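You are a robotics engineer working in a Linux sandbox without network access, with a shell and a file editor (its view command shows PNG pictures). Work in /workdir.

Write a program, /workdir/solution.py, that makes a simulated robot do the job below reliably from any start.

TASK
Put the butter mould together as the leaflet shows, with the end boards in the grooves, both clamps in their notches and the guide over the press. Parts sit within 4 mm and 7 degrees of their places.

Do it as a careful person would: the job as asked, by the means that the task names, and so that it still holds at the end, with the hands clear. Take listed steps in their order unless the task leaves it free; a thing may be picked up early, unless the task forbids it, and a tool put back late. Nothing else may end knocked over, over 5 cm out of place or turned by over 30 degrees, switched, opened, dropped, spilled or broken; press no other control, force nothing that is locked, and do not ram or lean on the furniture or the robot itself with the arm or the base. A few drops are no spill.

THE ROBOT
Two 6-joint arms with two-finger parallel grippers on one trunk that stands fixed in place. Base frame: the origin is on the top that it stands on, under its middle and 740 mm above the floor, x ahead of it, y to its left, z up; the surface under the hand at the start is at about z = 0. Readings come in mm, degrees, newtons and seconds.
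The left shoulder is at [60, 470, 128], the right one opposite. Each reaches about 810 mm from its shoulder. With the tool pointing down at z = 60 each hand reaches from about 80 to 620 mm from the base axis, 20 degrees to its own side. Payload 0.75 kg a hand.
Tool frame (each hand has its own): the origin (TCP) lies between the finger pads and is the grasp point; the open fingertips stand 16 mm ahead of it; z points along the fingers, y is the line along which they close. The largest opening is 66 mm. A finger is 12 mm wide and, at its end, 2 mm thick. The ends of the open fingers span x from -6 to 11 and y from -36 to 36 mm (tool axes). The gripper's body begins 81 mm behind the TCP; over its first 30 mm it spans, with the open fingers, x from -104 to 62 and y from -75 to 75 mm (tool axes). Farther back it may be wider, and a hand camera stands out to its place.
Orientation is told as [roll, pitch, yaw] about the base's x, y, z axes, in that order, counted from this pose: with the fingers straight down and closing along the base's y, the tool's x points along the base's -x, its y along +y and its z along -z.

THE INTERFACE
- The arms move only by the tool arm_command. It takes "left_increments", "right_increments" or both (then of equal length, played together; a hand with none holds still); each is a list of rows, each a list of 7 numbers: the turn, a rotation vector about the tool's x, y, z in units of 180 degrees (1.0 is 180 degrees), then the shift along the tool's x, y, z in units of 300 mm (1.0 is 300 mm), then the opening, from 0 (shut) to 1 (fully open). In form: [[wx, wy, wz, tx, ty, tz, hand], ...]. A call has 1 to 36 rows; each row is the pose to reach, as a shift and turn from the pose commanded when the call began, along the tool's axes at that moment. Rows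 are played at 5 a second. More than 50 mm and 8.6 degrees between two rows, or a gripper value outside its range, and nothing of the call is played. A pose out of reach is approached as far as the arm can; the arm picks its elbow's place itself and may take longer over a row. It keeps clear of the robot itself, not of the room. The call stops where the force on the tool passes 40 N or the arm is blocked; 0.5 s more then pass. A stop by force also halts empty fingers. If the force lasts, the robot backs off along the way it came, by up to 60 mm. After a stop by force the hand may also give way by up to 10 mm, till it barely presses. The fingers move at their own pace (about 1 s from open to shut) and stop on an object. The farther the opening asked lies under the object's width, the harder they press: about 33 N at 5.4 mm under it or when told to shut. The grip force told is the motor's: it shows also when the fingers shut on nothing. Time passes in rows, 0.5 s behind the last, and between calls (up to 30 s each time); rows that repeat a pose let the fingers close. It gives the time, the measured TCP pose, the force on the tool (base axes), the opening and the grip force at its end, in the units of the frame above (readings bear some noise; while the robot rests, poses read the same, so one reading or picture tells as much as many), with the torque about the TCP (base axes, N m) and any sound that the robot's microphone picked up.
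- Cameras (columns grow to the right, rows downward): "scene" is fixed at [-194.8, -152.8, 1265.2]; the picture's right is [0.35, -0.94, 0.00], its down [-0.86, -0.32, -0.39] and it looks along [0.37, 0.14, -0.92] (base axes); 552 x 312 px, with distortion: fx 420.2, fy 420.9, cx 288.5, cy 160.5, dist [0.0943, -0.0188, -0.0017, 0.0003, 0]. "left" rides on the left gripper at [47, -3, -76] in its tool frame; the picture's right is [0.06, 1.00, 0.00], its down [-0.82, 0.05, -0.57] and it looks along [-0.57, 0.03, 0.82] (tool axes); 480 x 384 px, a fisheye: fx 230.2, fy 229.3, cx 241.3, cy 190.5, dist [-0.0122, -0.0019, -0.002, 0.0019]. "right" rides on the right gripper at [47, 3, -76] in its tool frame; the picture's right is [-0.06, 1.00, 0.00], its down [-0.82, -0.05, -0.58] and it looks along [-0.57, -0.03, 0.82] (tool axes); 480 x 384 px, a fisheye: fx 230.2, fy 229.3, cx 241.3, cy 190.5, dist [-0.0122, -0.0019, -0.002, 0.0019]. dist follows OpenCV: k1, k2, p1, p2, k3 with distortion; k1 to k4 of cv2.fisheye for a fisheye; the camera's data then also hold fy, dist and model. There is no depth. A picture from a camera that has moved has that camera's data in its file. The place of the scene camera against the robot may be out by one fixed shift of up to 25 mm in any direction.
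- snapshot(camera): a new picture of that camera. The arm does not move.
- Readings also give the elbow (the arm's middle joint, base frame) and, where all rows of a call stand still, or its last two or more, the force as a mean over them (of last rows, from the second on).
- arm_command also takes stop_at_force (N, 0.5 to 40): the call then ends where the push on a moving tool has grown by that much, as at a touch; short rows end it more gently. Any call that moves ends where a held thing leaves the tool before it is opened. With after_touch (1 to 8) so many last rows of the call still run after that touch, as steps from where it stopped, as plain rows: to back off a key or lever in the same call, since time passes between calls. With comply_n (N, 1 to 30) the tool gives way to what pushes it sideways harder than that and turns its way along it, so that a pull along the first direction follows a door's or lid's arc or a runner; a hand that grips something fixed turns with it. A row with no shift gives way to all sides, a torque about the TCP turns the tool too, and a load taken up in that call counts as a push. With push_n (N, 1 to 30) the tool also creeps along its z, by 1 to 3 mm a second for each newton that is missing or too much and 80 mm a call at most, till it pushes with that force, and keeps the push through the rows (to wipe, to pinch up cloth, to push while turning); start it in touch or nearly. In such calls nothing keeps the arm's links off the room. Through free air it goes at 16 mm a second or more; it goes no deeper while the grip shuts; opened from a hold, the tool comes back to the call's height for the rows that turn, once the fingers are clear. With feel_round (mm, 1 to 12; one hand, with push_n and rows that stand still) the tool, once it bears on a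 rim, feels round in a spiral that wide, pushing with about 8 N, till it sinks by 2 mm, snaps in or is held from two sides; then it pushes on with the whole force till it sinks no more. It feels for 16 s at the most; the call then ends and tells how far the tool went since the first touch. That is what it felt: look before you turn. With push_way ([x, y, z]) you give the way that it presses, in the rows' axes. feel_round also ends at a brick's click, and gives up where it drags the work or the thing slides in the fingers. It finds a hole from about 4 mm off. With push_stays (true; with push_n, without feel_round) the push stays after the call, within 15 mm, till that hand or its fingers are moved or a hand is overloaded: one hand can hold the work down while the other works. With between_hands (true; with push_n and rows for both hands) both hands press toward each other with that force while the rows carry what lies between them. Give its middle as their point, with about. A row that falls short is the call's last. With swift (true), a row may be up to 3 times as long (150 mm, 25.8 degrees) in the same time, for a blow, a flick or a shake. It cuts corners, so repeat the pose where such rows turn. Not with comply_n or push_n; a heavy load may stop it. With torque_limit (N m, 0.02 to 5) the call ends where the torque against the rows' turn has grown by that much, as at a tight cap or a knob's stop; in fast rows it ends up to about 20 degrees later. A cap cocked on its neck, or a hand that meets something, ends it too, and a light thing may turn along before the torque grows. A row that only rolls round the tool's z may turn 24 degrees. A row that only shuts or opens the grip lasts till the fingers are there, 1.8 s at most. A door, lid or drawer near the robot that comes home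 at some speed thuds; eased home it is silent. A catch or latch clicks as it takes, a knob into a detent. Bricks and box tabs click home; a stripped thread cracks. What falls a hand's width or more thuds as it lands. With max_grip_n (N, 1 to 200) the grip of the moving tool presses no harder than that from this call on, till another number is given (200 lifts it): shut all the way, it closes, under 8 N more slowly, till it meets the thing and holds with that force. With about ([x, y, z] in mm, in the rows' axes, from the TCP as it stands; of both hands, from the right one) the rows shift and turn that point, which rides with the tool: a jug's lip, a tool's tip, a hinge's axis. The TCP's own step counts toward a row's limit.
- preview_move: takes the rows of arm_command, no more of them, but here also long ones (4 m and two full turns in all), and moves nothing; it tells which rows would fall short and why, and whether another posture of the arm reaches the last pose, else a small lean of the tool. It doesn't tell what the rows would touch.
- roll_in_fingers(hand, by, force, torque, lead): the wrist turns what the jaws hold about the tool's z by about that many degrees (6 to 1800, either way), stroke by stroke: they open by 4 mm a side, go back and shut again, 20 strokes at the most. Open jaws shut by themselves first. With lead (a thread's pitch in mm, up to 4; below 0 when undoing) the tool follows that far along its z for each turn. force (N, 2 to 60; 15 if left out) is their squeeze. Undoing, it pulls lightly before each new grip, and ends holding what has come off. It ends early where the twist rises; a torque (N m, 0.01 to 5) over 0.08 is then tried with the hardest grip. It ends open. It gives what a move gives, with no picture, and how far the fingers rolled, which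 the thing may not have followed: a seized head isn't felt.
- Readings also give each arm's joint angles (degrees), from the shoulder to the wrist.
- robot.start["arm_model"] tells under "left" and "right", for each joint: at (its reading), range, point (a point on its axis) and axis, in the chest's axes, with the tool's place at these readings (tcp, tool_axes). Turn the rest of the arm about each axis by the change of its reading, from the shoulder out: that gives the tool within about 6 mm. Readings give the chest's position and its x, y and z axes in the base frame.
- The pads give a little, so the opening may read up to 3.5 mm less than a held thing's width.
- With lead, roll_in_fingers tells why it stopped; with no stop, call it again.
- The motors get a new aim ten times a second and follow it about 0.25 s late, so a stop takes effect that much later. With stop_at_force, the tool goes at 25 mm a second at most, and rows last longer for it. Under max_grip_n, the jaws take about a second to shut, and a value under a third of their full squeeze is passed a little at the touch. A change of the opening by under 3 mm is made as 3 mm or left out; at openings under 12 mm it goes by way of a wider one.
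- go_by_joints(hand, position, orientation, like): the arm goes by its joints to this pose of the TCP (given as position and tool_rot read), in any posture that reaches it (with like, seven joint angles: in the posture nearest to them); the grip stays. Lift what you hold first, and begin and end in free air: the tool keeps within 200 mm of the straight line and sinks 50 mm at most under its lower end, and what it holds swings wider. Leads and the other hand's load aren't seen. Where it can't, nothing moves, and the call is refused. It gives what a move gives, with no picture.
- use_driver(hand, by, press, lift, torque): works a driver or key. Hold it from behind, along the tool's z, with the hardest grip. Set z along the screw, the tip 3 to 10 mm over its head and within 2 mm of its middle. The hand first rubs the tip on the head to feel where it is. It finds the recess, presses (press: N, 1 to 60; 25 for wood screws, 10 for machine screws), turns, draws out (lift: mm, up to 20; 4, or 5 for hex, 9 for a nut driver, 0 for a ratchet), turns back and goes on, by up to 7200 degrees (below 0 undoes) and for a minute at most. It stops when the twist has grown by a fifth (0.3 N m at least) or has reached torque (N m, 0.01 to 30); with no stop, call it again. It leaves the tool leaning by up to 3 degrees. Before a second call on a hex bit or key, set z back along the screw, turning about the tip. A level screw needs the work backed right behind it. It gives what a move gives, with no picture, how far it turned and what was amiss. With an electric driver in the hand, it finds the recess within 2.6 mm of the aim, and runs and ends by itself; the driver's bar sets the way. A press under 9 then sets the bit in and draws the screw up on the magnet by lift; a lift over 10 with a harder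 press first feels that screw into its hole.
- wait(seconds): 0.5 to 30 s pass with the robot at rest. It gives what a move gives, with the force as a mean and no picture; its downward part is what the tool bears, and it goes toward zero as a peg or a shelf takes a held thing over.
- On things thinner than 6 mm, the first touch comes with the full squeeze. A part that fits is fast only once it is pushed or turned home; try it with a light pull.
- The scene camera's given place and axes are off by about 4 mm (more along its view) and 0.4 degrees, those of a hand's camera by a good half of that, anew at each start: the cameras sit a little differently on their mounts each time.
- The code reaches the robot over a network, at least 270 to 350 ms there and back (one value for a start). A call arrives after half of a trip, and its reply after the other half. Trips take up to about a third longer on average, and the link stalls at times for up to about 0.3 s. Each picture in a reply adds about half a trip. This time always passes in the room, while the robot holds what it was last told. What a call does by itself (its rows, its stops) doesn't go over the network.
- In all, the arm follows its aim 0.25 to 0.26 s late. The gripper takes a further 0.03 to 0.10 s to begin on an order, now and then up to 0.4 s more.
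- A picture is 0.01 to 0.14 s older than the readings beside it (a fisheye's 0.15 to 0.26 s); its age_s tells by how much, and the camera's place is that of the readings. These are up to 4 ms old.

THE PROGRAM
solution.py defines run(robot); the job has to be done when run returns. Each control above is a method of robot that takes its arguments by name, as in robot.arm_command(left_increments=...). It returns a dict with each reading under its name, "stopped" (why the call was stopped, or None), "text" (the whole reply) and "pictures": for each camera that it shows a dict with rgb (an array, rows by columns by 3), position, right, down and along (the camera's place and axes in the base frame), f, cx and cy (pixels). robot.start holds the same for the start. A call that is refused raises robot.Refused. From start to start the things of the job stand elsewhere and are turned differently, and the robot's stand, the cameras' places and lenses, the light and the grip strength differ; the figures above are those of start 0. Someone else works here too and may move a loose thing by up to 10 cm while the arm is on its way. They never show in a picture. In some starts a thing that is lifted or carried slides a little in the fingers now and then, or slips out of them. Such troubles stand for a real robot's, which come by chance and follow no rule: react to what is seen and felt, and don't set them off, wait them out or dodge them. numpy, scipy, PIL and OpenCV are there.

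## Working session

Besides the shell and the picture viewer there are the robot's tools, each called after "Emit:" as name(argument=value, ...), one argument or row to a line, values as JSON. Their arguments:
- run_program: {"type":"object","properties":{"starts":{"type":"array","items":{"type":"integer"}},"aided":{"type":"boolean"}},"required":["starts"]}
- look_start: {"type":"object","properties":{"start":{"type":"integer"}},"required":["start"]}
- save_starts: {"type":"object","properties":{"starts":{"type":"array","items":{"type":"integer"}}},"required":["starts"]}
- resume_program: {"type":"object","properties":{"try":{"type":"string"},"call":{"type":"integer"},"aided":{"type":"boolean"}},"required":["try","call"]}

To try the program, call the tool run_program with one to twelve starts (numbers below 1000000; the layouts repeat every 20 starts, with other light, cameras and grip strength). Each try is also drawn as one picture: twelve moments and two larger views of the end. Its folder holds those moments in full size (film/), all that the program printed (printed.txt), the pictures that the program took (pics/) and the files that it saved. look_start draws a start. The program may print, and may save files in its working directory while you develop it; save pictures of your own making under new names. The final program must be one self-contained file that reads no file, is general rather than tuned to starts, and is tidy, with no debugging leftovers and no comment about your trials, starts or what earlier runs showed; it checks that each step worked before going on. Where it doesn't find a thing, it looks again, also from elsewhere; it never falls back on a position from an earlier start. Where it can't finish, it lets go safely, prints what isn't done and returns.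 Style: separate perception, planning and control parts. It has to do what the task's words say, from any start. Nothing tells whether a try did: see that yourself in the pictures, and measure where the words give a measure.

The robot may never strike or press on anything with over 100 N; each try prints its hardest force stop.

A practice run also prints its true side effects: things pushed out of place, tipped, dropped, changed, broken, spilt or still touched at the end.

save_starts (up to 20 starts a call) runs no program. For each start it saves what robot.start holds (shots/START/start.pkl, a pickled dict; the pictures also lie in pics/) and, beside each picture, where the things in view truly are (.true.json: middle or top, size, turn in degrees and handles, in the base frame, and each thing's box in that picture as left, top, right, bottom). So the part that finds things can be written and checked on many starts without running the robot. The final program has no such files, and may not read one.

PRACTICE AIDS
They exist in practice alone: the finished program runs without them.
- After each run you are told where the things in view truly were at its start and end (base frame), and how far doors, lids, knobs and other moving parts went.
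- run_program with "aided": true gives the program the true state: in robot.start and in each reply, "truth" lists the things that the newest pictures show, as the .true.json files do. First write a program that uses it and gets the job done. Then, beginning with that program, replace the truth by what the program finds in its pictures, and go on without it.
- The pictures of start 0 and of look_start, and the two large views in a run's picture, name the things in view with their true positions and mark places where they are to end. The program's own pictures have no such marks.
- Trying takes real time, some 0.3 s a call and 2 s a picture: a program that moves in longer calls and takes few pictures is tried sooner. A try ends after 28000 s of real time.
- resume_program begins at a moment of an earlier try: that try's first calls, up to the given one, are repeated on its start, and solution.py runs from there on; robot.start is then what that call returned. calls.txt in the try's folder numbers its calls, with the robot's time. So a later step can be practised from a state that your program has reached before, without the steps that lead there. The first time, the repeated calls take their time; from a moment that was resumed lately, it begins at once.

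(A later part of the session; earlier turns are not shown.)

```bash
cd /workdir; cat src/p0*.py src/p1*.py src/p2*.py
```

```text
"""Assemble the butter mould: sides, end boards, clamps, press and guide, in the leaflet's order.

The program has four parts: geometry (frames, the arms, the shapes of the things), perception
(fitting those shapes to pictures), control (moving the soft arms exactly) and planning (the job).
Lengths are in mm, angles in degrees unless a name says otherwise, poses are 4 x 4 matrices.
"""
import itertools
import math
from dataclasses import dataclass

import cv2
import numpy as np
from scipy.linalg import block_diag
from scipy.optimize import linprog
from scipy.spatial import ConvexHull
from scipy.spatial.transform import Rotation


# ======================================================================================
# Geometry: frames
# ======================================================================================

def turn(axis, degrees):
    """Pose that turns about 'x', 'y' or 'z'."""
    first, second = {"x": (1, 2), "y": (2, 0), "z": (0, 1)}[axis]
    result = np.eye(4)
    result[first, first] = result[second, second] = math.cos(math.radians(degrees))
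    result[second, first] = math.sin(math.radians(degrees))
    result[first, second] = -result[second, first]
    return result


def shift(x=0.0, y=0.0, z=0.0):
    return pose((x, y, z))


def pose(position=(0.0, 0.0, 0.0), rotation=None):
    result = np.eye(4)
    result[:3, 3] = position
    if rotation is not None:
        result[:3, :3] = rotation
    return result


def inverse(frame):
    return pose(-frame[:3, :3].T @ frame[:3, 3], frame[:3, :3].T)


def apply(frame, points):
    return np.asarray(points, float) @ frame[:3, :3].T + frame[:3, 3]


def unit(vectors):
    return vectors / (np.linalg.norm(vectors, axis=-1, keepdims=True) + 1e-12)


def wrap(degrees, period=360.0):
    return (degrees + period / 2) % period - period / 2


def heading(frame):
    """Direction of the frame's x axis seen from above."""
    return float(np.degrees(np.arctan2(frame[1, 0], frame[0, 0])))


def lean(frame):
    """Angle between the frame's z axis and the vertical."""
    return float(np.degrees(np.arccos(np.clip(frame[2, 2], -1.0, 1.0))))


def motion(twist):
    """Pose that shifts by twist[:3] and turns by the rotation vector twist[3:] (radians)."""
    return pose(twist[:3], cv2.Rodrigues(np.array(twist[3:], float))[0])


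def nudged(frame, twist, pivot=None):
    """The frame shifted by twist[:3] and turned by twist[3:] (radians) about a pivot."""
    pivot = frame[:3, 3] if pivot is None else pivot
    rotation = motion(twist)[:3, :3]
    return pose(pivot + twist[:3] + rotation @ (frame[:3, 3] - pivot), rotation @ frame[:3, :3])


def twist_between(start, end):
    """The twist that nudges start into end."""
    rotation = Rotation.from_matrix(end[:3, :3] @ start[:3, :3].T).as_rotvec()
    return np.concatenate([end[:3, 3] - start[:3, 3], rotation])


def between(start, end, count):
    """Evenly spaced poses after start, up to end."""
    twist = twist_between(start, end)
    return [nudged(start, twist * k / count) for k in range(1, count + 1)]


def distance(start, end):
    """(mm, degrees) between two poses."""
    twist = twist_between(start, end)
    return float(np.linalg.norm(twist[:3])), float(np.degrees(np.linalg.norm(twist[3:])))


def spread(mm, degrees, frame=np.eye(4)):
    """Covariance of a twist from its standard deviations (one value, or three along a frame's axes)."""
    root = np.kron(np.eye(2), frame[:3, :3]) * np.concatenate([np.broadcast_to(mm, 3), np.radians(np.broadcast_to(degrees, 3))])
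    return root @ root.T


def lever(arm):
    """Turns a twist about a point into the same twist about a point that far from it."""
    link = np.eye(6)
    link[:3, 3:] = np.cross(np.eye(3), arm).T
    return link


# ======================================================================================
# Geometry: shapes made of convex pieces
# ======================================================================================

COLOURS = {"wood": (225, 180, 122), "pale": (225, 208, 160), "dark": (80, 45, 20),
           "groove": (95, 45, 16), "slot": (125, 88, 45), "print": (160, 104, 42),
           "rack": (170, 125, 70), "felt": (52, 84, 66), "table": (196, 182, 168),
           "finger": (25, 25, 30), "unknown": (196, 182, 168)}
MATERIALS = list(COLOURS)


def box(x, y, z, material):
    return np.array([(a, b, c) for a in x for b in y for c in z], float), material


def prism(outline, axis, span, material):
    """A convex outline drawn out along an axis (0, 1 or 2)."""
    return np.array([np.insert(np.array(p, float), axis, s) for p in outline for s in span]), material


def round_piece(rings, material, facets=20):
    """A convex turned piece from (radius, height) pairs."""
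    angles = np.arange(facets) * 2 * np.pi / facets
    return np.array([(r * np.cos(a), r * np.sin(a), z) for r, z in rings for a in angles]), material


def mirrored(pieces, axis):
    flip = np.where(np.arange(3) == axis, -1.0, 1.0)
    return pieces + [(corners * flip, material) for corners, material in pieces]


def placed(pieces, frame):
    return [(apply(frame, corners), material) for corners, material in pieces]


class Shape:
    """A union of convex pieces, with points along every edge that may show in a picture."""

    def __init__(self, pieces, spacing=2.0):
        planes, edges = [], []
        for corners, _ in pieces:
            hull = ConvexHull(corners)
            planes.append(hull.equations[np.unique(hull.equations.round(4) + 0.0, axis=0, return_index=True)[1]])
            edges += self._edges(hull)
        counts = [len(p) for p in planes]
        self.planes = np.vstack(planes)
        self.first_plane = np.concatenate([[0], np.cumsum(counts)[:-1]])
        self.piece_of_plane = np.repeat(np.arange(len(pieces)), counts)
        self.material = np.array([MATERIALS.index(m) for _, m in pieces])
        self.corners = np.vstack([c for c, _ in pieces])
        self.low, self.high = self.corners.min(0), self.corners.max(0)
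        self.middle = (self.low + self.high) / 2
        self._sample(edges, spacing)
        self.skin = self._skin(pieces)

    @staticmethod
    def _skin(pieces, spacing=8.0):
        """Points all over the pieces' faces, about one in each cube of that size, and their corners."""
        points = []
        for corners, _ in pieces:
            for triangle in corners[ConvexHull(corners).simplices]:
                count = int(np.ptp(triangle, axis=0).max() / spacing * 1.5) + 1
                shares = [(i, j, count - i - j) for i in range(count + 1) for j in range(count + 1 - i)]
                points.append(np.array(shares) / count @ triangle)
        points = np.vstack(points)
        corners = np.vstack([c for c, _ in pieces])
        return np.vstack([points[np.unique(np.round(points / spacing), axis=0, return_index=True)[1]],
                          corners[ConvexHull(corners).vertices]])

    @staticmethod
    def _edges(hull):
        found = []
        for facet, neighbours in enumerate(hull.neighbors):
            for k, other in enumerate(neighbours):
                normals = hull.equations[[facet, other], :3]
                if other > facet and normals[0] @ normals[1] < 0.9999:
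                    found.append((hull.points[np.delete(hull.simplices[facet], k)], normals))
        return found

    def _sample(self, edges, spacing):
        points, tangents, normals, numbers = [], [], [], []
        for number, ((start, end), pair) in enumerate(edges):
            count = int(round(np.linalg.norm(end - start) / spacing))
            for fraction in (np.arange(count) + 0.5) / max(count, 1):
                points.append(start + fraction * (end - start))
                tangents.append(unit(end - start))
                normals.append(pair)
                numbers.append(number)
        points, tangents, normals = np.array(points), np.array(tangents), np.array(normals)
        across = np.cross(tangents, normals[:, 0])
        angles = (np.arange(12) + 0.5) * np.pi / 6
        ring = np.array([self._material_at(points + 0.4 * (np.cos(a) * normals[:, 0] + np.sin(a) * across))
                         for a in angles]).T
        solid = (ring >= 0).sum(1)
        mixed = ring.max(1) != np.where(ring >= 0, ring, 99).min(1)
        curved = np.einsum("ij,ij->i", normals[:, 0], normals[:, 1]) > 0.85
        keep = np.flatnonzero((solid < 12) & ((solid != 6) | mixed | curved))
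        keep = keep[np.random.default_rng(0).permutation(len(keep))]
        self.points, self.tangents, self.normals = points[keep], tangents[keep], normals[keep]
        self.curved, self.edge, self.spacing = curved[keep], np.array(numbers)[keep], spacing

    def _material_at(self, points):
        inside = np.maximum.reduceat(points @ self.planes[:, :3].T + self.planes[:, 3], self.first_plane, axis=1) < 0
        last = inside.shape[1] - 1 - inside[:, ::-1].argmax(1)
        return np.where(inside.any(1), self.material[last], -1)

    def gap(self, points, enough=30.0):
        """The least distance of the points (own frame) from the shape, below zero inside it."""
        points = points[((points > self.low - enough) & (points < self.high + enough)).all(1)]
        if not len(points):
            return enough
        outside = self.planes[:, :3] @ points.T + self.planes[:, 3:]
        return min(float(np.maximum.reduceat(outside, self.first_plane).min()), enough)

    def cast(self, origin, rays):
        """For rays from a point (own frame): distance to the first hit, its normal and material."""
        depth = np.full(len(rays), np.inf)
        normal, material = np.zeros((len(rays), 3)), np.zeros(len(rays), int)
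        bounds = (np.array([self.low, self.high])[:, None] - origin) / np.where(rays == 0, 1e-12, rays)
        near = np.flatnonzero(np.maximum(bounds.min(0).max(1), 0) <= bounds.max(0).min(1))
        if len(near):
            slope = (self.planes[:, :3] @ rays[near].T).astype(np.float32)
            slope[slope == 0] = 1e-12
            reach = -(self.planes[:, :3] @ origin + self.planes[:, 3]).astype(np.float32)[:, None] / slope
            entries = np.where(slope < 0, reach, -np.inf)
            enter = np.maximum.reduceat(entries, self.first_plane)
            leave = np.minimum.reduceat(np.where(slope > 0, reach, np.inf), self.first_plane)
            enter[(enter > leave) | (enter < 0)] = np.inf
            piece = enter.argmin(0)
            plane = np.where(self.piece_of_plane[:, None] == piece, entries, -np.inf).argmax(0)
            depth[near], normal[near], material[near] = enter.min(0), self.planes[plane, :3], self.material[piece]
        return depth, normal, material

# ======================================================================================
# Geometry: the mould's parts (origin under the middle, x along the length) and the mat
# ======================================================================================

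MAT_HALF, MAT_TOP = np.array([155.0, 270.0]), 11.0
LEAFLET_X = 215.0                                  # the leaflet stands beyond this, in the mat's frame
BASE_TOP, SLOT_FLOOR, SLOT_Y = 24.0, 15.0, 42.0
SIDE_TOP, NOTCH_FLOOR, GROOVE_X, NOTCH_X = 74.0, 66.0, 60.0, 77.0
CLAMP_LEG, GUIDE_LEG = 20.0, 12.0
FOOT = 1.5                                         # bevelled lower edges show this much higher

SIDE_RACKS = [shift(-55, 165, MAT_TOP) @ turn("z", 180), shift(-55, 240, MAT_TOP)]
END_RACKS = [shift(-100, -170, MAT_TOP), shift(-100, -235, MAT_TOP)]

# The parts' places in the base's frame, in the leaflet's order.
SEATS = {"side -y": shift(0, -SLOT_Y, SLOT_FLOOR), "side +y": shift(0, SLOT_Y, SLOT_FLOOR) @ turn("z", 180),
         "end -x": shift(-GROOVE_X, 0, BASE_TOP) @ turn("z", 90), "end +x": shift(GROOVE_X, 0, BASE_TOP) @ turn("z", 90),
         "clamp -x": shift(-NOTCH_X, 0, SLOT_FLOOR + NOTCH_FLOOR - CLAMP_LEG) @ turn("z", 90),
         "clamp +x": shift(NOTCH_X, 0, SLOT_FLOOR + NOTCH_FLOOR - CLAMP_LEG) @ turn("z", 90),
         "press": shift(0, 0, BASE_TOP), "guide": shift(0, 0, SLOT_FLOOR + SIDE_TOP - GUIDE_LEG) @ turn("z", 90)}


def mat_pieces():
    x, y = MAT_HALF
    pieces = [box((-x, x), (-y, y), (0, MAT_TOP - 1), "rack"),
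              box((0.5 - x, x - 0.5), (0.5 - y, y - 0.5), (MAT_TOP - 1, MAT_TOP), "felt")]
    for rack in SIDE_RACKS:
        pieces += placed(mirrored([box((-50, 50), (7.5, 15.5), (0, 12), "rack")], 1), rack)
    for rack in END_RACKS:
        pieces += placed(mirrored([box((-25, 25), (5.5, 13.5), (0, 12), "rack")], 1), rack)
    return pieces


def base_pieces():
    end, inner, outer, lip = 90.6, SLOT_Y - 7.5, SLOT_Y + 7.5, BASE_TOP - 1.5
    length, deep, paint = (-end, end), (SLOT_FLOOR, lip), (BASE_TOP - 1, BASE_TOP + 0.02)
    pieces = [box((-108, 108), (-68, 68), (FOOT, SLOT_FLOOR), "wood"),
              prism([(side * y, z) for side in (-1, 1) for y, z in ((inner, SLOT_FLOOR), (inner, lip), (inner - 1.5, BASE_TOP))], 0, length, "wood")]
    pieces += mirrored([box((end, 108), (-68, 68), (SLOT_FLOOR, BASE_TOP), "wood")], 0)
    rim = prism([(outer, SLOT_FLOOR), (outer, lip), (outer + 1.5, BASE_TOP), (68, BASE_TOP), (68, SLOT_FLOOR)], 0, length, "wood")
    shadow = [box(length, (inner, outer), (SLOT_FLOOR - 1, SLOT_FLOOR + 0.02), "slot"),
              box(length, (inner - 1, inner + 0.02), deep, "slot"), box(length, (outer - 0.02, outer + 1), deep, "slot")]
    shadow += mirrored([box((end - 0.02, end + 1), (inner, outer), (SLOT_FLOOR, BASE_TOP - 0.02), "slot")], 0)
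    pieces += mirrored([rim, *shadow, box((-45, 45), (26, 27.3), paint, "print")], 1)
    pieces += mirrored([box((46, 47.3), (-25, 25), paint, "print")], 0)
    petal = [prism([(4, 0), (13, 3.4), (21.5, 0), (13, -3.4)], 2, paint, "print")]
    for angle in range(0, 360, 45):
        pieces += placed(petal, turn("z", angle))
    return pieces


def side_pieces():
    """The grooves are in the face toward +y."""
    thick, high = (-7, 7), (FOOT, SIDE_TOP)
    groove, notch = (GROOVE_X - 5.5, GROOVE_X + 5.5), (NOTCH_X - 7.5, NOTCH_X + 7.5)
    half = [box(groove, (-7, 2.5), high, "wood"), box(groove, (2, 2.52), (FOOT + 0.02, SIDE_TOP - 0.02), "groove"),
            box((groove[1], notch[0]), thick, high, "wood"), box(notch, thick, (FOOT, NOTCH_FLOOR), "wood"),
            box((notch[1], 90), thick, high, "wood")]
    return [box((-groove[0], groove[0]), thick, high, "wood")] + mirrored(half, 0)


def end_pieces():
    return [box((-39, 39), (-5, 5), (FOOT, 65), "pale")]


def clamp_pieces():
    leg = prism([(49.5, CLAMP_LEG), (63, CLAMP_LEG), (63, 0), (52.5, 0), (49.5, 5)], 1, (-7, 7), "dark")
    return [box((-63, 63), (-7, 7), (CLAMP_LEG, 38), "dark")] + mirrored([leg], 0)


def press_pieces():
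    return [box((-54, 54), (-34, 34), (FOOT, 12), "wood"), round_piece([(14, 12), (9.5, 22)], "wood"),
            round_piece([(9.5, 22), (9.5, 68)], "wood"),
            round_piece([(9.5, 66), (14, 72), (14, 94), (9, 99), (3, 100)], "wood")]


def guide_pieces():
    high, c, s = (GUIDE_LEG, 28), math.cos(math.radians(15)), math.sin(math.radians(15))
    sector = [prism([(15.5, 0), (24, 0), (24 * c, 24 * s), (15.5 * c, 15.5 * s)], 2, high, "pale")]
    ring = [piece for angle in range(0, 360, 15) for piece in placed(sector, turn("z", angle))]
    leg = prism([(50, GUIDE_LEG), (62, GUIDE_LEG), (62, 0), (53, 0), (50, 4)], 1, (-11, 11), "pale")
    return ring + mirrored([box((20, 62), (-11, 11), high, "pale"), leg], 0)


SHAPES = {"mat": Shape(mat_pieces(), 4.0), "base": Shape(base_pieces()), "side": Shape(side_pieces()),
          "end": Shape(end_pieces()), "clamp": Shape(clamp_pieces()), "press": Shape(press_pieces()),
          "guide": Shape(guide_pieces())}
RACKS = Shape(mat_pieces()[2:], 50.0)
NAMES = ["mat", "base", "side 1", "side 2", "end 1", "end 2", "clamp 1", "clamp 2", "press", "guide"]


def kind_of(name):
    return name.split()[0]


def half_turns(kind):
    """The turns that leave a part looking the same."""
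    return [np.eye(4)] if kind == "side" else [np.eye(4), turn("z", 180)]


def resting_poses(kind):
    """The ways a thing may stand or lie on z = 0, with its middle over the origin; the upright one first."""
    shape, poses = SHAPES[kind], [np.eye(4)]
    tipped = {"side": (("x", 90), ("x", -90)), "end": (("x", 90),), "clamp": (("x", 90), ("x", 180)),
              "press": (("x", 104), ("y", 116)), "guide": (("x", 43), ("x", 90), ("x", 180))}
    for rotation in (turn(*way) for way in tipped.get(kind, ())):
        poses.append(shift(*-apply(rotation, shape.middle)[:2], -apply(rotation, shape.corners)[:, 2].min()) @ rotation)
    return poses


# ======================================================================================
# Geometry: the arms (six joints, from the shoulder to the wrist) and their grippers
# ======================================================================================

SIDES = {"left": -1.0, "right": 1.0}
DOWN = turn("y", 180)                              # the tool's pose at zero roll, pitch and yaw
ELBOW_OFFSET, UPPER_ARM, FOREARM, HAND = 59.5, 300.0, 300.0, 199.8
FULL_OPENING, FINGERTIP = 66.0, 16.0
LENS = np.array([47.0, 0.0, -76.0])                # about where a hand's camera is in the tool's frame


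def shoulder(side):
    return np.array([60.0, -470.0 * SIDES[side], 128.0])


def tool_pose(side, joints):
    sign, q = SIDES[side], joints
    return (pose(shoulder(side)) @ turn("z", sign * q[0]) @ turn("y", q[1]) @ shift(ELBOW_OFFSET, 0, UPPER_ARM)
            @ turn("y", q[2]) @ shift(z=FOREARM) @ turn("z", sign * q[3]) @ turn("y", q[4])
            @ turn("z", sign * q[5]) @ shift(z=HAND))


def joint_angles(side, tool):
    """The joints for a tool pose, elbow up; out of reach they give the stretched arm."""
    sign, upper = SIDES[side], math.hypot(ELBOW_OFFSET, UPPER_ARM)
    wrist = tool[:3, 3] - HAND * tool[:3, 2] - shoulder(side)
    swing = math.degrees(math.atan2(wrist[1], wrist[0]))
    bend = math.acos(max(-1.0, min(1.0, (wrist @ wrist - upper ** 2 - FOREARM ** 2) / (2 * upper * FOREARM))))
    offset = math.atan2(ELBOW_OFFSET, UPPER_ARM)
    raised = (math.atan2(math.hypot(wrist[0], wrist[1]), wrist[2]) - offset
              - math.atan2(FOREARM * math.sin(bend), upper + FOREARM * math.cos(bend)))
    rest = (turn("z", swing) @ turn("y", math.degrees(raised + bend + offset)))[:3, :3].T @ tool[:3, :3]
    return np.degrees([sign * math.radians(swing), raised, bend + offset, sign * math.atan2(rest[1, 2], rest[0, 2]),
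                       math.acos(max(-1.0, min(1.0, rest[2, 2]))), sign * math.atan2(rest[2, 1], -rest[2, 0])])


def arm_hulls(side, joints):
    """Sets of points whose convex hulls together cover an arm."""
    top, tool = shoulder(side), tool_pose(side, joints)
    elbow = apply(pose(top) @ turn("z", SIDES[side] * joints[0]) @ turn("y", joints[1]), (ELBOW_OFFSET, 0, UPPER_ARM))
    line = [top * (1, 1, 0), top, elbow, *apply(tool, [(0, 0, -HAND), (0, 0, -45)])]
    ball = unit(np.array(list(itertools.product((-1.0, 0.0, 1.0), repeat=3))))
    return [centre + radius * ball for start, end, radius in zip(line, line[1:], (85, 52, 48, 68))
            for centre in np.linspace(start, end, 7)]


def slack(joints):
    """How far the joints are from the limits that the program keeps to; below zero beyond them."""
    low, high = np.array([-40, -80, 20, -130, 12, -170]), np.array([110, 68, 150, 130, 123, 170])
    return float(min((joints - low).min(), (high - joints).min()))


FINGER_PIECES = [(np.array([(x, y, FINGERTIP) for x in (-1, 8.5) for y in (-0.4, 1.6)]
                           + [(x, y, -46) for x in (-22.8, 22.5) for y in (5.5, 22.5)]), "finger"),
                 box((-27, 28), (5.5, 24), (-81, -46), "finger")]
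SHAPES["fingers"] = Shape(mirrored(placed(FINGER_PIECES[:1], shift(y=FULL_OPENING / 2)), 1), 1.0)
FINGER = Shape(FINGER_PIECES, 20.0)
PALM = Shape([box((-64, 64), (-77, 77), (-150, -81), "dark"), box((-120, -64), (-30, 30), (-150, -81), "dark")], 50.0)


def finger_points(opening, points=FINGER.skin):
    """Points of both fingers in the tool's frame."""
    one = points + (0, opening / 2, 0)
    return one, one * (1, -1, 1)
```

```bash
cd /workdir; cat src/p3*.py src/p4*.py
```

```text
# ======================================================================================
# Perception: cameras and the fit of shapes to the edges in a picture
# ======================================================================================

GAMMA = 2.2
WORK_AREA = np.array([(70.0, -470.0), (600.0, 470.0)])
UNKNOWN = MATERIALS.index("unknown")


def tones(rgb):
    """Log brightness and two log colour ratios: their steps don't depend on the light."""
    log = np.log(np.maximum(np.asarray(rgb, np.float32), 0) + 8.0)
    return np.stack([log @ np.float32([0.35, 0.5, 0.15]), log[..., 0] - log[..., 1], log[..., 1] - log[..., 2]], -1)


PALETTE = tones(list(COLOURS.values()))


class Camera:
    """A picture with its lens and the pose that it is believed to have been taken from."""

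    def __init__(self, name, picture):
        self.name = name
        self.light = cv2.GaussianBlur((np.asarray(picture["rgb"], np.float32) / 255) ** GAMMA, (0, 0), 0.6)
        self.rgb = 255 * self.light ** (1 / GAMMA)
        self.focal = np.array([picture["f"], picture.get("fy", picture["f"])], float)
        self.centre = np.array([picture["cx"], picture["cy"]], float)
        self.lens = np.array(picture.get("dist", np.zeros(5)), float)
        self.fisheye = picture.get("model") == "fisheye"
        axes = np.array([picture["right"], picture["down"], picture["along"]], float).T
        self.told = pose(picture["position"], Rotation.from_matrix(axes).as_matrix())
        self.frame = self.told.copy()
        self.field = np.zeros(self.rgb.shape[:2], np.uint8)
        self.field[2:-2, 2:-2] = 1
        if self.fisheye:
            rows, columns = np.indices(self.field.shape)
            self.field[(np.hypot(columns - self.centre[0], rows - self.centre[1]) > 1.05 * self.focal[0])
                       | (rows > self.centre[1] + 0.6 * self.focal[1])] = 0
        self.usable = self.field.copy()            # the part of the field that no finger covers
        self.jaws = (np.eye(4), 0.0)               # the camera's pose in the tool's frame, and the opening

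    def hide(self, points, margin):
        """Leave out what a convex thing covers, and some pixels round it."""
        hull = cv2.convexHull(np.rint(self.project(points)).astype(np.int32))
        cv2.fillConvexPoly(self.usable, hull, 0)
        cv2.polylines(self.usable, [hull], True, 0, 2 * margin)

    def between_fingers(self, points):
        """Which of the points lie between the fingers' faces, where the camera always sees them."""
        lens, opening = self.jaws
        return np.abs(apply(lens @ inverse(self.frame), points)[:, 1]) < opening / 2 + 1.6

    def rays(self, pixels):
        """Directions in the room that pixels look along."""
        angles = np.linspace(0.0, 1.45 if self.fisheye else 0.9, 60)
        fan = apply(self.frame, 100 * np.stack([np.sin(angles), 0 * angles, np.cos(angles)], 1))
        offsets = (pixels - self.centre) / self.focal
        angle = np.interp(np.linalg.norm(offsets, axis=1), (self.project(fan)[:, 0] - self.centre[0]) / self.focal[0], angles)
        return np.hstack([unit(offsets) * np.sin(angle)[:, None], np.cos(angle)[:, None]]) @ self.frame[:3, :3].T

    def project(self, points):
        local = apply(inverse(self.frame), points)
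        k = self.lens
        if self.fisheye:
            radius = np.hypot(local[..., 0], local[..., 1]) + 1e-9
            angle = np.minimum(np.arctan2(radius, local[..., 2]), 1.6)
            bent = angle * np.polyval([k[3], k[2], k[1], k[0], 1.0], angle ** 2)
            return self.centre + self.focal * local[..., :2] * (bent / radius)[..., None]
        x, y = np.moveaxis(np.clip(local[..., :2] / np.maximum(local[..., 2:], 1.0), -1.5, 1.5), -1, 0)
        square = x * x + y * y
        gain = np.polyval([k[4], k[1], k[0], 1.0], square)
        return self.centre + self.focal * np.stack([x * gain + 2 * k[2] * x * y + k[3] * (square + 2 * x * x),
                                                    y * gain + k[2] * (square + 2 * y * y) + 2 * k[3] * x * y], -1)

    def sample(self, pixels, image=None):
        """The amount of light (or an image's values) at pixels (rows by columns by 2)."""
        return cv2.remap(self.light if image is None else image, pixels.astype(np.float32), None,
                         cv2.INTER_LINEAR if image is None else cv2.INTER_NEAREST)


class Body:
    """One of the things, somewhere in the room."""

    def __init__(self, name, frame):
        self.name, self.kind, self.frame = name, kind_of(name), frame
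        self.shape = SHAPES[self.kind]

    @property
    def middle(self):
        return apply(self.frame, self.shape.middle)


def cast(bodies, origin, rays):
    """Distance, normal and material of what each ray meets first; the table lies behind it all."""
    depth = np.where(rays[:, 2] < -1e-6, -(origin[2] + 1.0) / np.minimum(rays[:, 2], -1e-6), 1e5)
    spots = (origin + depth[:, None] * rays)[:, :2]
    known = ((spots > WORK_AREA[0]) & (spots < WORK_AREA[1])).all(1)
    normals, material = np.tile((0.0, 0.0, 1.0), (len(rays), 1)), np.where(known, MATERIALS.index("table"), UNKNOWN)
    for body in bodies:
        rotation = body.frame[:3, :3]
        hit, normal, stuff = body.shape.cast(apply(inverse(body.frame), origin), rays @ rotation)
        nearer = hit < depth
        depth[nearer], normals[nearer], material[nearer] = hit[nearer], normal[nearer] @ rotation.T, stuff[nearer]
    return depth, normals, material


def heights_under(bodies, points):
    """The height of whatever shows at these points from straight above."""
    eye = np.array([*WORK_AREA.mean(0), 2e4])
    rays = unit(points.reshape(-1, 3) * (1, 1, 0) - eye)
    return np.maximum(eye[2] + cast(bodies, eye, rays)[0] * rays[:, 2], 0.0).reshape(points.shape[:-1])


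class Outline:
    """The edge points of one body that should show in a picture, and the edges found beside them."""

    STEP = 0.5                                     # pixels between the samples across an edge
    READING = 25.0                                 # pixels of an edge that are worth one reading
    LEAST_WORTH = 1 / 12                           # neighbouring edge points share their errors
    ANY_EDGE = 0.2                                 # what a strong edge of an unexpected kind still counts
    CLUTTER = 0.25                                 # how well a point matches by chance
    CHANCE = np.array([0.30, 0.09, 0.13])          # how far a tone step may differ from the model's
    SHADOW = np.array([1.0, -0.15, -0.3])          # wood gets richer in colour as it gets darker

    def __init__(self, camera, body, scene, limit=420, held=False):
        self.body, self.field = body, camera.field if held else camera.usable
        index = self._visible(camera, scene, limit, held)
        self._expect(camera, scene, index)
        self.count = len(self.points)

    def _visible(self, camera, scene, limit, held):
        """The numbers of the shape's edge points that the camera sees."""
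        shape, frame, eye = self.body.shape, self.body.frame, camera.frame[:3, 3]
        facing = np.einsum("ijk,ik->ij", shape.normals, apply(inverse(frame), eye) - shape.points) > 0
        index = np.flatnonzero(facing.any(1) & ~(shape.curved & facing.all(1)))
        points = apply(frame, shape.points[index])
        pixels = camera.project(points)[None]
        keep = camera.sample(pixels, camera.usable)[0] > 0
        if held:
            keep |= camera.between_fingers(points) & (camera.sample(pixels, camera.field)[0] > 0)
        index, points = index[keep][:3 * limit], points[keep][:3 * limit]
        return index[cast(scene, eye, unit(points - eye))[0] > np.linalg.norm(points - eye, axis=1) - 0.6][:limit]

    def _expect(self, camera, scene, index):
        """Keep the points at which the tone should change; note by how much, and how surely."""
        shape, frame, eye = self.body.shape, self.body.frame, camera.frame[:3, 3]
        points, tangents = apply(frame, shape.points[index]), shape.tangents[index] @ frame[:3, :3].T
        ranges = np.linalg.norm(points - eye, axis=1)
        sideways = np.cross(unit(points - eye), tangents)
        pixel = unit(sideways) * (ranges / camera.focal[0])[:, None]
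        rays = unit(points + np.array([-1.8, -0.1, 0.1, 1.8])[:, None, None] * pixel - eye)
        depth, normals, material = (each.reshape(4, len(points), *each.shape[1:]) for each in cast(scene, eye, rays.reshape(-1, 3)))
        spots = depth[..., None] * rays
        own, whole = (self._step(spots[pair], normals[pair], material[pair]) for pair in ([1, 2], [0, 3]))
        size, pixels = np.linalg.norm(whole / self.CHANCE, axis=1), camera.project(points)
        beside_finger = camera.sample(pixels[None], camera.usable)[0] == 0 if len(points) else np.zeros(0, bool)
        vague = (material[1:3] == UNKNOWN).any(0) | (beside_finger & (np.abs(depth[1] - depth[2]) > 5))
        keep = vague | ((size > 0.5) & (np.einsum("ij,ij->i", own, whole / self.CHANCE ** 2) > 0.5 * size ** 2))
        keep &= np.linalg.norm(sideways, axis=1) > 0.25
        span = spots[3] - spots[0]
        hollow = (np.einsum("ij,ij->i", span, normals[0]) > 0.05) & (np.einsum("ij,ij->i", span, normals[3]) < -0.05)
        hollow &= np.linalg.norm(span, axis=1) < 12 * np.linalg.norm(pixel, axis=1) + 2
        self.points, self.pixels, self.step, self.vague = points[keep], pixels[keep], whole[keep], vague[keep]
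        self.stray = np.where(vague, 0.2, np.where(hollow, 0.5, np.clip(0.3 / np.maximum(size, 0.1), 0.04, 0.5)))[keep]
        along = (camera.project(self.points + 0.1 * tangents[keep]) - self.pixels) / 0.1
        edge, pitch = shape.edge[index[keep]], np.linalg.norm(along, axis=1) * shape.spacing / self.READING
        self.worth = np.maximum(np.minimum(pitch, np.sqrt(pitch / np.bincount(edge)[edge])), self.LEAST_WORTH)
        self.along = unit(along)
        self.across = self.along[:, ::-1] * [1.0, -1.0]
        side = camera.project(self.points + pixel[keep]) - self.pixels
        self.across *= np.sign(np.einsum("ij,ij->i", self.across, side))[:, None]
        moved = camera.project(self.points + 0.1 * np.eye(3)[:, None]) - self.pixels
        self.gain = np.einsum("kij,ij->ik", moved, self.across) / 0.1

    def _step(self, spots, normals, material):
        """The step in tone between two surfaces: steep ones and those that lie deeper are darker."""
        light = np.log(0.74 + 0.26 * normals[..., 2]) - 0.22 * np.minimum((spots[..., 2].max(0) - spots[..., 2]) / 15, 1.0)
        tone = PALETTE[material] + light[..., None] * self.SHADOW
        return tone[1] - tone[0]

    def search(self, camera, reach):
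        """Offsets and weights of the best edges across each point."""
        pad = 4
        half = int(reach / self.STEP) + pad
        offsets = np.arange(-half, half + 1) * self.STEP
        line = self.pixels[:, None] + offsets[None, :, None] * self.across[:, None]
        profile = np.mean([camera.sample(line + k * self.along[:, None]) for k in (-1.2, 0.0, 1.2)], axis=0)
        slope = np.linalg.norm(profile[:, 2:] - profile[:, :-2], axis=2)
        before, here, after = slope[:, pad - 2:-pad], slope[:, pad - 1:-pad + 1], slope[:, pad:-pad + 2]
        tone = tones(255 * profile ** (1 / GAMMA))
        seen = tone[:, 2 * pad:] - tone[:, :-2 * pad]
        size = ((seen / self.CHANCE) ** 2).sum(2)
        misfit = self._misfit(seen, self.step[:, None])
        alike = np.exp(-0.5 * misfit / (1.0 + 0.08 * size)) * size / (size + 0.35)
        weight = np.where(self.vague[:, None], 0.6 * size / (size + 1.0), np.maximum(alike, self.ANY_EDGE * size / (size + 4.0)))
        weight *= here / (here + 0.03 * profile[:, pad:-pad].mean(2) + 0.002)
        weight *= (here >= before) & (here > after) & (camera.sample(line[:, pad:-pad], self.field) > 0)
        exact = offsets[pad:-pad] + self.STEP * 0.5 * (after - before) / np.maximum(2 * here - before - after, 1e-6)
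        best = np.argsort(-weight, axis=1)[:, :max(3, int(reach / 3))]
        self.weights = np.take_along_axis(weight, best, 1)
        self.offsets = np.where(self.weights > 0, np.take_along_axis(exact, best, 1), 0.0)

    def _misfit(self, seen, model):
        """How unlike the model's step a seen one is; it may be weaker or stronger."""
        scale = np.clip((seen * model / self.CHANCE ** 2).sum(2) / (((model / self.CHANCE) ** 2).sum(2) + 1e-9), 0.45, 3.0)
        return (((seen - scale[..., None] * model) / self.CHANCE) ** 2).sum(2)

    def jacobian(self, pivot):
        """Pixels across each edge for a twist of the body about a pivot."""
        return np.hstack([self.gain, np.cross(self.points - pivot, self.gain)])

    def match(self, width=1.0):
        """How well each point lies on an edge of the right kind, from 0 to 1."""
        near = self.weights * np.exp(-0.5 * (self.offsets / width) ** 2)
        return np.minimum(near.max(1) / 0.3, 1.0)


class Fit:
    """Moves a camera and some bodies, within their joint covariance, till their edges fit the picture.

    The state is the camera's twist about a pivot, then each body's twist about its middle. Held bodies
    ride with the camera. Afterwards quality tells for each body what share of its edge points was
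    found, and shown how many of them there are.
    """

    def __init__(self, camera, pivot, bodies, prior, scene, held=()):
        self.camera, self.pivot, self.bodies, self.scene, self.held = camera, pivot, bodies, scene, held
        self.information, self.covariance, self.state = np.linalg.inv(prior), prior, np.zeros(len(prior))
        self.starts = [camera.frame] + [body.frame for body in bodies]
        self.grips = [inverse(camera.frame) @ body.frame for body in held]
        self.random = np.random.default_rng(1)
        if self._linearise():
            swing = np.sqrt(np.einsum("ij,jk,ik->i", self.jacobian, prior, self.jacobian))
            self._run(float(np.clip(3.0 * np.percentile(swing, 85), 3.0, 60.0)))
        else:
            self._seek(3.0)
        self.shown = {o.body.name: o.count for o in self.outlines}
        self.trust = {o.body.name: -np.log(o.stray) @ o.worth for o in self.outlines}
        self.found = {o.body.name: -np.log(o.stray) @ (o.worth * o.match()) if o.count else 0.0 for o in self.outlines}
        self.merit = self._score(np.zeros(len(prior)), 0.8) if len(self.jacobian) else 0.0

    def quality(self, *names):
        """The share of these bodies' edge points that were found, the plain ones counting more."""
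        return sum(self.found[name] for name in names) / (sum(self.trust[name] for name in names) + 1e-6)

    def _run(self, reach):
        reaches = [reach / 2.3 ** k for k in range(4) if reach / 2.3 ** k > 4.0] + [3.0, 3.0]
        for reach in reaches:
            self._seek(reach)
            step = self._search(reach) if reach > 4 else np.zeros(len(self.state))
            self._set(self.state + self._refine(step, (1.5, 1.0, 0.7) if reach > 4 else (1.0, 0.7, 0.5, 0.5)))
            if not self._linearise():
                break
        self._seek(3.0)

    def _set(self, state):
        self.state = state
        self.camera.frame = nudged(self.starts[0], state[:6], self.pivot)
        carried = self.camera.frame @ inverse(self.starts[0])
        for body, grip in zip(self.held, self.grips):
            body.frame = self.camera.frame @ grip
        for k, body in enumerate(self.bodies, 1):
            body.frame = nudged(self.starts[k], state[6 * k:6 * k + 6], apply(self.starts[k], body.shape.middle))
            if body in self.held:
                body.frame = carried @ body.frame

    def _linearise(self):
        self.outlines = [Outline(self.camera, body, self.scene, held=body in self.held) for body in self.bodies]
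        blocks = []
        for k, outline in enumerate(self.outlines, 1):
            block = np.zeros((outline.count, len(self.state)))
            if outline.count:
                block[:, 6 * k:6 * k + 6] = outline.jacobian(outline.body.middle)
                if outline.body not in self.held:
                    block[:, :6] = -outline.jacobian(self.pivot + self.state[:3])
            blocks.append(block)
        self.jacobian = np.vstack(blocks)
        return len(self.jacobian) >= 12

    def _seek(self, reach):
        seen = [outline for outline in self.outlines if outline.count]
        for outline in seen:
            outline.search(self.camera, reach)
        if seen:
            self.offsets, self.stray = np.vstack([o.offsets for o in seen]), np.concatenate([o.stray for o in seen])
            self.worth = np.concatenate([o.worth for o in seen])
            self.weights = np.vstack([o.weights for o in seen]) * (1 - self.stray[:, None]) / Outline.CLUTTER

    def _near(self, step, width):
        misses = self.offsets - (self.jacobian @ step)[:, None]
        return misses, self.weights * np.exp(-0.5 * (misses / width) ** 2)

    def _score(self, step, width):
        state = self.state + step
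        return self.worth @ np.log(self._near(step, width)[1].max(1) + self.stray) - 0.5 * state @ self.information @ state

    def _refine(self, step, widths):
        for width in widths:
            misses, near = self._near(step, width)
            share = near * (self.worth / (near.sum(1) + self.stray) / (0.45 * width) ** 2)[:, None]
            normal = (self.jacobian.T * share.sum(1)) @ self.jacobian + self.information
            pull = self.jacobian.T @ (share * misses).sum(1) - self.information @ (self.state + step)
            step = step + np.linalg.solve(normal, pull)
        self.covariance = np.linalg.inv(normal)
        return step

    def _search(self, reach, draws=500, tries=6):
        """The best of many random steps, each drawn onto the nearest edges."""
        rows = self.random.permutation(len(self.jacobian))[:400]
        width = max(1.5, reach / 8)
        grid = np.arange(-int(reach) - 3, int(reach) + 4)
        near = self.weights[rows, :, None] * np.exp(-0.5 * ((self.offsets[rows, :, None] - grid) / width) ** 2)
        table = np.log1p(near.max(1) / self.stray[rows, None]) * self.worth[rows, None]
        table[:, [0, -1]] = 0.0
        limited = np.linalg.inv(self.information + self.jacobian.T @ self.jacobian / len(self.jacobian) * 4 / reach ** 2)
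        root = np.linalg.cholesky(limited)
        steps = np.zeros((1, len(self.state)))
        for size in (1.0, 0.5, 0.25):
            parents = steps[np.arange(draws) % len(steps)]
            steps = np.vstack([steps, parents + size * self.random.standard_normal(parents.shape) @ root.T])
            columns = np.clip(np.rint(steps @ self.jacobian[rows].T).astype(int) - grid[0], 0, len(grid) - 1)
            steps = steps[np.argsort(-table[np.arange(len(rows)), columns].sum(1))[:25]]
        starts = [np.zeros(len(self.state))] + list(steps[::4][:tries])
        ends = [self._refine(step, (1.5 * width, width, width, 1.5, 1.0)) for step in starts]
        return max(ends, key=lambda step: self._score(step, 1.0))



# ======================================================================================
# Perception: what is believed about the things and about the errors of the arms and cameras
# ======================================================================================

class FixedMount:
    """The scene camera: its true pose is the told one, nudged by an unknown twist."""

    def __init__(self):
        self.doubt, self.errors = spread(11.0, 0.4), np.zeros(6)

    def camera(self, told, errors):
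        return nudged(told, errors)

    def pivot(self, told):
        return told[:3, 3] + self.errors[:3]


class HandMount:
    """An arm with its camera: how their true poses follow from the joint readings.

    The errors are the joints' offsets and three twists: of the shoulder, of the hand on the wrist,
    and a small remainder at the tool, which holds only near the posture where it was seen.
    """

    SHOULDER, WRIST, REMAINDER = slice(6, 12), slice(12, 18), slice(18, 24)
    REMAINDER_DOUBT = spread(0.6, 0.15)

    def __init__(self, side, lens):
        self.side, self.errors = side, np.zeros(24)
        self.lens = lens                           # the camera's pose in the tool's frame
        self.doubt = block_diag(np.diag(np.radians([1.3, 1.0, 1.0, 2.8, 2.2, 3.8]) ** 2),
                                spread(3.0, 0.35), spread(1.2, 0.25), self.REMAINDER_DOUBT)

    def _ends(self, errors):
        return (nudged(np.eye(4), errors[self.SHOULDER], shoulder(self.side)),
                motion(errors[self.WRIST] + errors[self.REMAINDER]))

    def tool(self, joints, errors=None):
        errors = self.errors if errors is None else errors
        first, last = self._ends(errors)
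        return first @ tool_pose(self.side, joints + np.degrees(errors[:6])) @ last

    def joints(self, tool):
        """The readings at which the tool truly has this pose."""
        first, last = self._ends(self.errors)
        return joint_angles(self.side, inverse(first) @ tool @ inverse(last)) - np.degrees(self.errors[:6])

    def camera(self, told, errors):
        """The camera's true pose for a told pose of the tool."""
        return self.tool(joint_angles(self.side, told), errors) @ self.lens

    def pivot(self, told):
        return self.tool(joint_angles(self.side, told))[:3, 3]


class Belief:
    """Places of the things and errors of the mounts, under one covariance (a Kalman filter)."""

    def __init__(self, mounts):
        self.mounts, self.bodies = mounts, {}
        self.held = {}                             # for a hand: (name, pose in its camera's frame)
        blocks = {**{name: mount.doubt for name, mount in mounts.items()}, **{name: np.eye(6) for name in NAMES}}
        self.doubt = block_diag(*blocks.values())
        ends = np.cumsum([len(block) for block in blocks.values()])
        self.rows = {name: np.arange(end - len(block), end) for (name, block), end in zip(blocks.items(), ends)}

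    def __getitem__(self, name):
        return self.bodies[name]

    def others(self, *names):
        return [body for name, body in self.bodies.items() if name not in names]

    def save(self):
        return ({name: body.frame for name, body in self.bodies.items()},
                {name: mount.errors for name, mount in self.mounts.items()}, dict(self.held), self.doubt.copy())

    def restore(self, saved):
        frames, errors, held, doubt = saved
        self.held = dict(held)
        self.bodies, self.doubt = {name: Body(name, frame) for name, frame in frames.items()}, doubt.copy()
        for name, mount in self.mounts.items():
            mount.errors = errors[name]

    def put(self, name, frame, doubt):
        """Begin anew with a thing's place."""
        rows = self.rows[name]
        self.bodies[name] = Body(name, frame)
        self.doubt[rows], self.doubt[:, rows] = 0.0, 0.0
        self.doubt[np.ix_(rows, rows)] = doubt

    def attach(self, name, frame, carrier, doubt, kept=0.0):
        """A thing sits in another one, within a doubt of this frame; keep only a share of what else is known of it."""
        rows, link = self.rows[name], np.eye(len(self.doubt))
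        middle = pose(SHAPES[kind_of(name)].middle)
        twist = kept * twist_between(frame @ middle, self[name].frame @ middle) if kept else np.zeros(6)
        self.bodies[name] = Body(name, nudged(frame @ middle, twist) @ inverse(middle))
        link[rows] *= kept
        link[np.ix_(rows, self.rows[carrier])] = (1 - kept) * lever(self[name].middle - self[carrier].middle)
        self.doubt = link @ self.doubt @ link.T
        self.loosen([name], (1 - kept ** 2) * doubt)

    def loosen(self, names, doubt):
        """Allow that these things have moved together, by a twist about the first one's middle."""
        link = np.zeros((len(self.doubt), 6))
        for name in names:
            link[self.rows[name]] = lever(self[name].middle - self[names[0]].middle)
        self.doubt += link @ doubt @ link.T

    def fade(self, side, kept):
        """Keep only a share of what is known about an arm's local remainder."""
        mount, scale = self.mounts[side], np.ones(len(self.doubt))
        rows = self.rows[side][mount.REMAINDER]
        scale[rows] = kept
        mount.errors = mount.errors * scale[self.rows[side]]
        self.doubt *= np.outer(scale, scale)
        self.doubt[np.ix_(rows, rows)] += (1 - kept ** 2) * mount.REMAINDER_DOUBT

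    def unsettle(self, side, doubt):
        """Allow that an arm is farther from its believed pose than was thought."""
        rows = self.rows[side][self.mounts[side].REMAINDER]
        self.doubt[np.ix_(rows, rows)] += doubt

    def aim(self, camera):
        """Give the camera, and what its hand holds, the believed pose."""
        mount = self.mounts[camera.name]
        camera.frame = mount.camera(camera.told, mount.errors)
        if camera.name in self.held:
            name, grip = self.held[camera.name]
            rows, axes = self.rows[name], np.kron(np.eye(2), (camera.frame @ grip @ inverse(self[name].frame))[:3, :3])
            self.doubt[rows] = axes @ self.doubt[rows]
            self.doubt[:, rows] = self.doubt[:, rows] @ axes.T
            self[name].frame = camera.frame @ grip

    def observe(self, camera, names):
        """Take in what a picture's edges tell about these things and the camera. Returns the fit."""
        mount, bodies = self.mounts[camera.name], [self[name] for name in names]
        self.aim(camera)
        start, pivot = camera.frame, mount.pivot(camera.told)
        link = np.zeros((6 + 6 * len(names), len(self.doubt)))
        for row, step in zip(self.rows[camera.name], 1e-4 * np.eye(len(mount.errors))):
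            change = mount.camera(camera.told, mount.errors + step) @ inverse(start)
            link[:6, row] = 1e4 * np.concatenate([apply(change, pivot) - pivot, twist_between(np.eye(4), change)[3:]])
        for k, name in enumerate(names, 1):
            link[6 * k:6 * k + 6, self.rows[name]] = np.eye(6)
        prior = link @ self.doubt @ link.T + block_diag(*[spread(0.02, 0.005)] * (1 + len(names)))
        held = [self[self.held[camera.name][0]]] if camera.name in self.held else []
        fit = Fit(camera, pivot, bodies, prior, self.others(), held)
        for body in held:
            self.held[camera.name] = (body.name, inverse(camera.frame) @ body.frame)
        gain = self.doubt @ link.T @ np.linalg.inv(prior)
        self.doubt -= gain @ (prior - fit.covariance) @ gain.T
        self.doubt = (self.doubt + self.doubt.T) / 2
        change = gain @ fit.state
        for body in self.others(*names):
            body.frame = nudged(body.frame, change[self.rows[body.name]], body.middle)
        for name, each in self.mounts.items():
            each.errors = each.errors + change[self.rows[name]]
        self._absorb(mount, camera, link[:6, self.rows[camera.name]], pivot)
        return fit

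    @staticmethod
    def _absorb(mount, camera, link, pivot):
        """Large changes aren't quite linear: adjust the errors till they give the fitted camera pose."""
        for _ in range(2):
            rest = camera.frame @ inverse(mount.camera(camera.told, mount.errors))
            twist = np.concatenate([apply(rest, pivot) - pivot, twist_between(np.eye(4), rest)[3:]])
            mount.errors = mount.errors + mount.doubt @ link.T @ np.linalg.solve(link @ mount.doubt @ link.T, twist)
```

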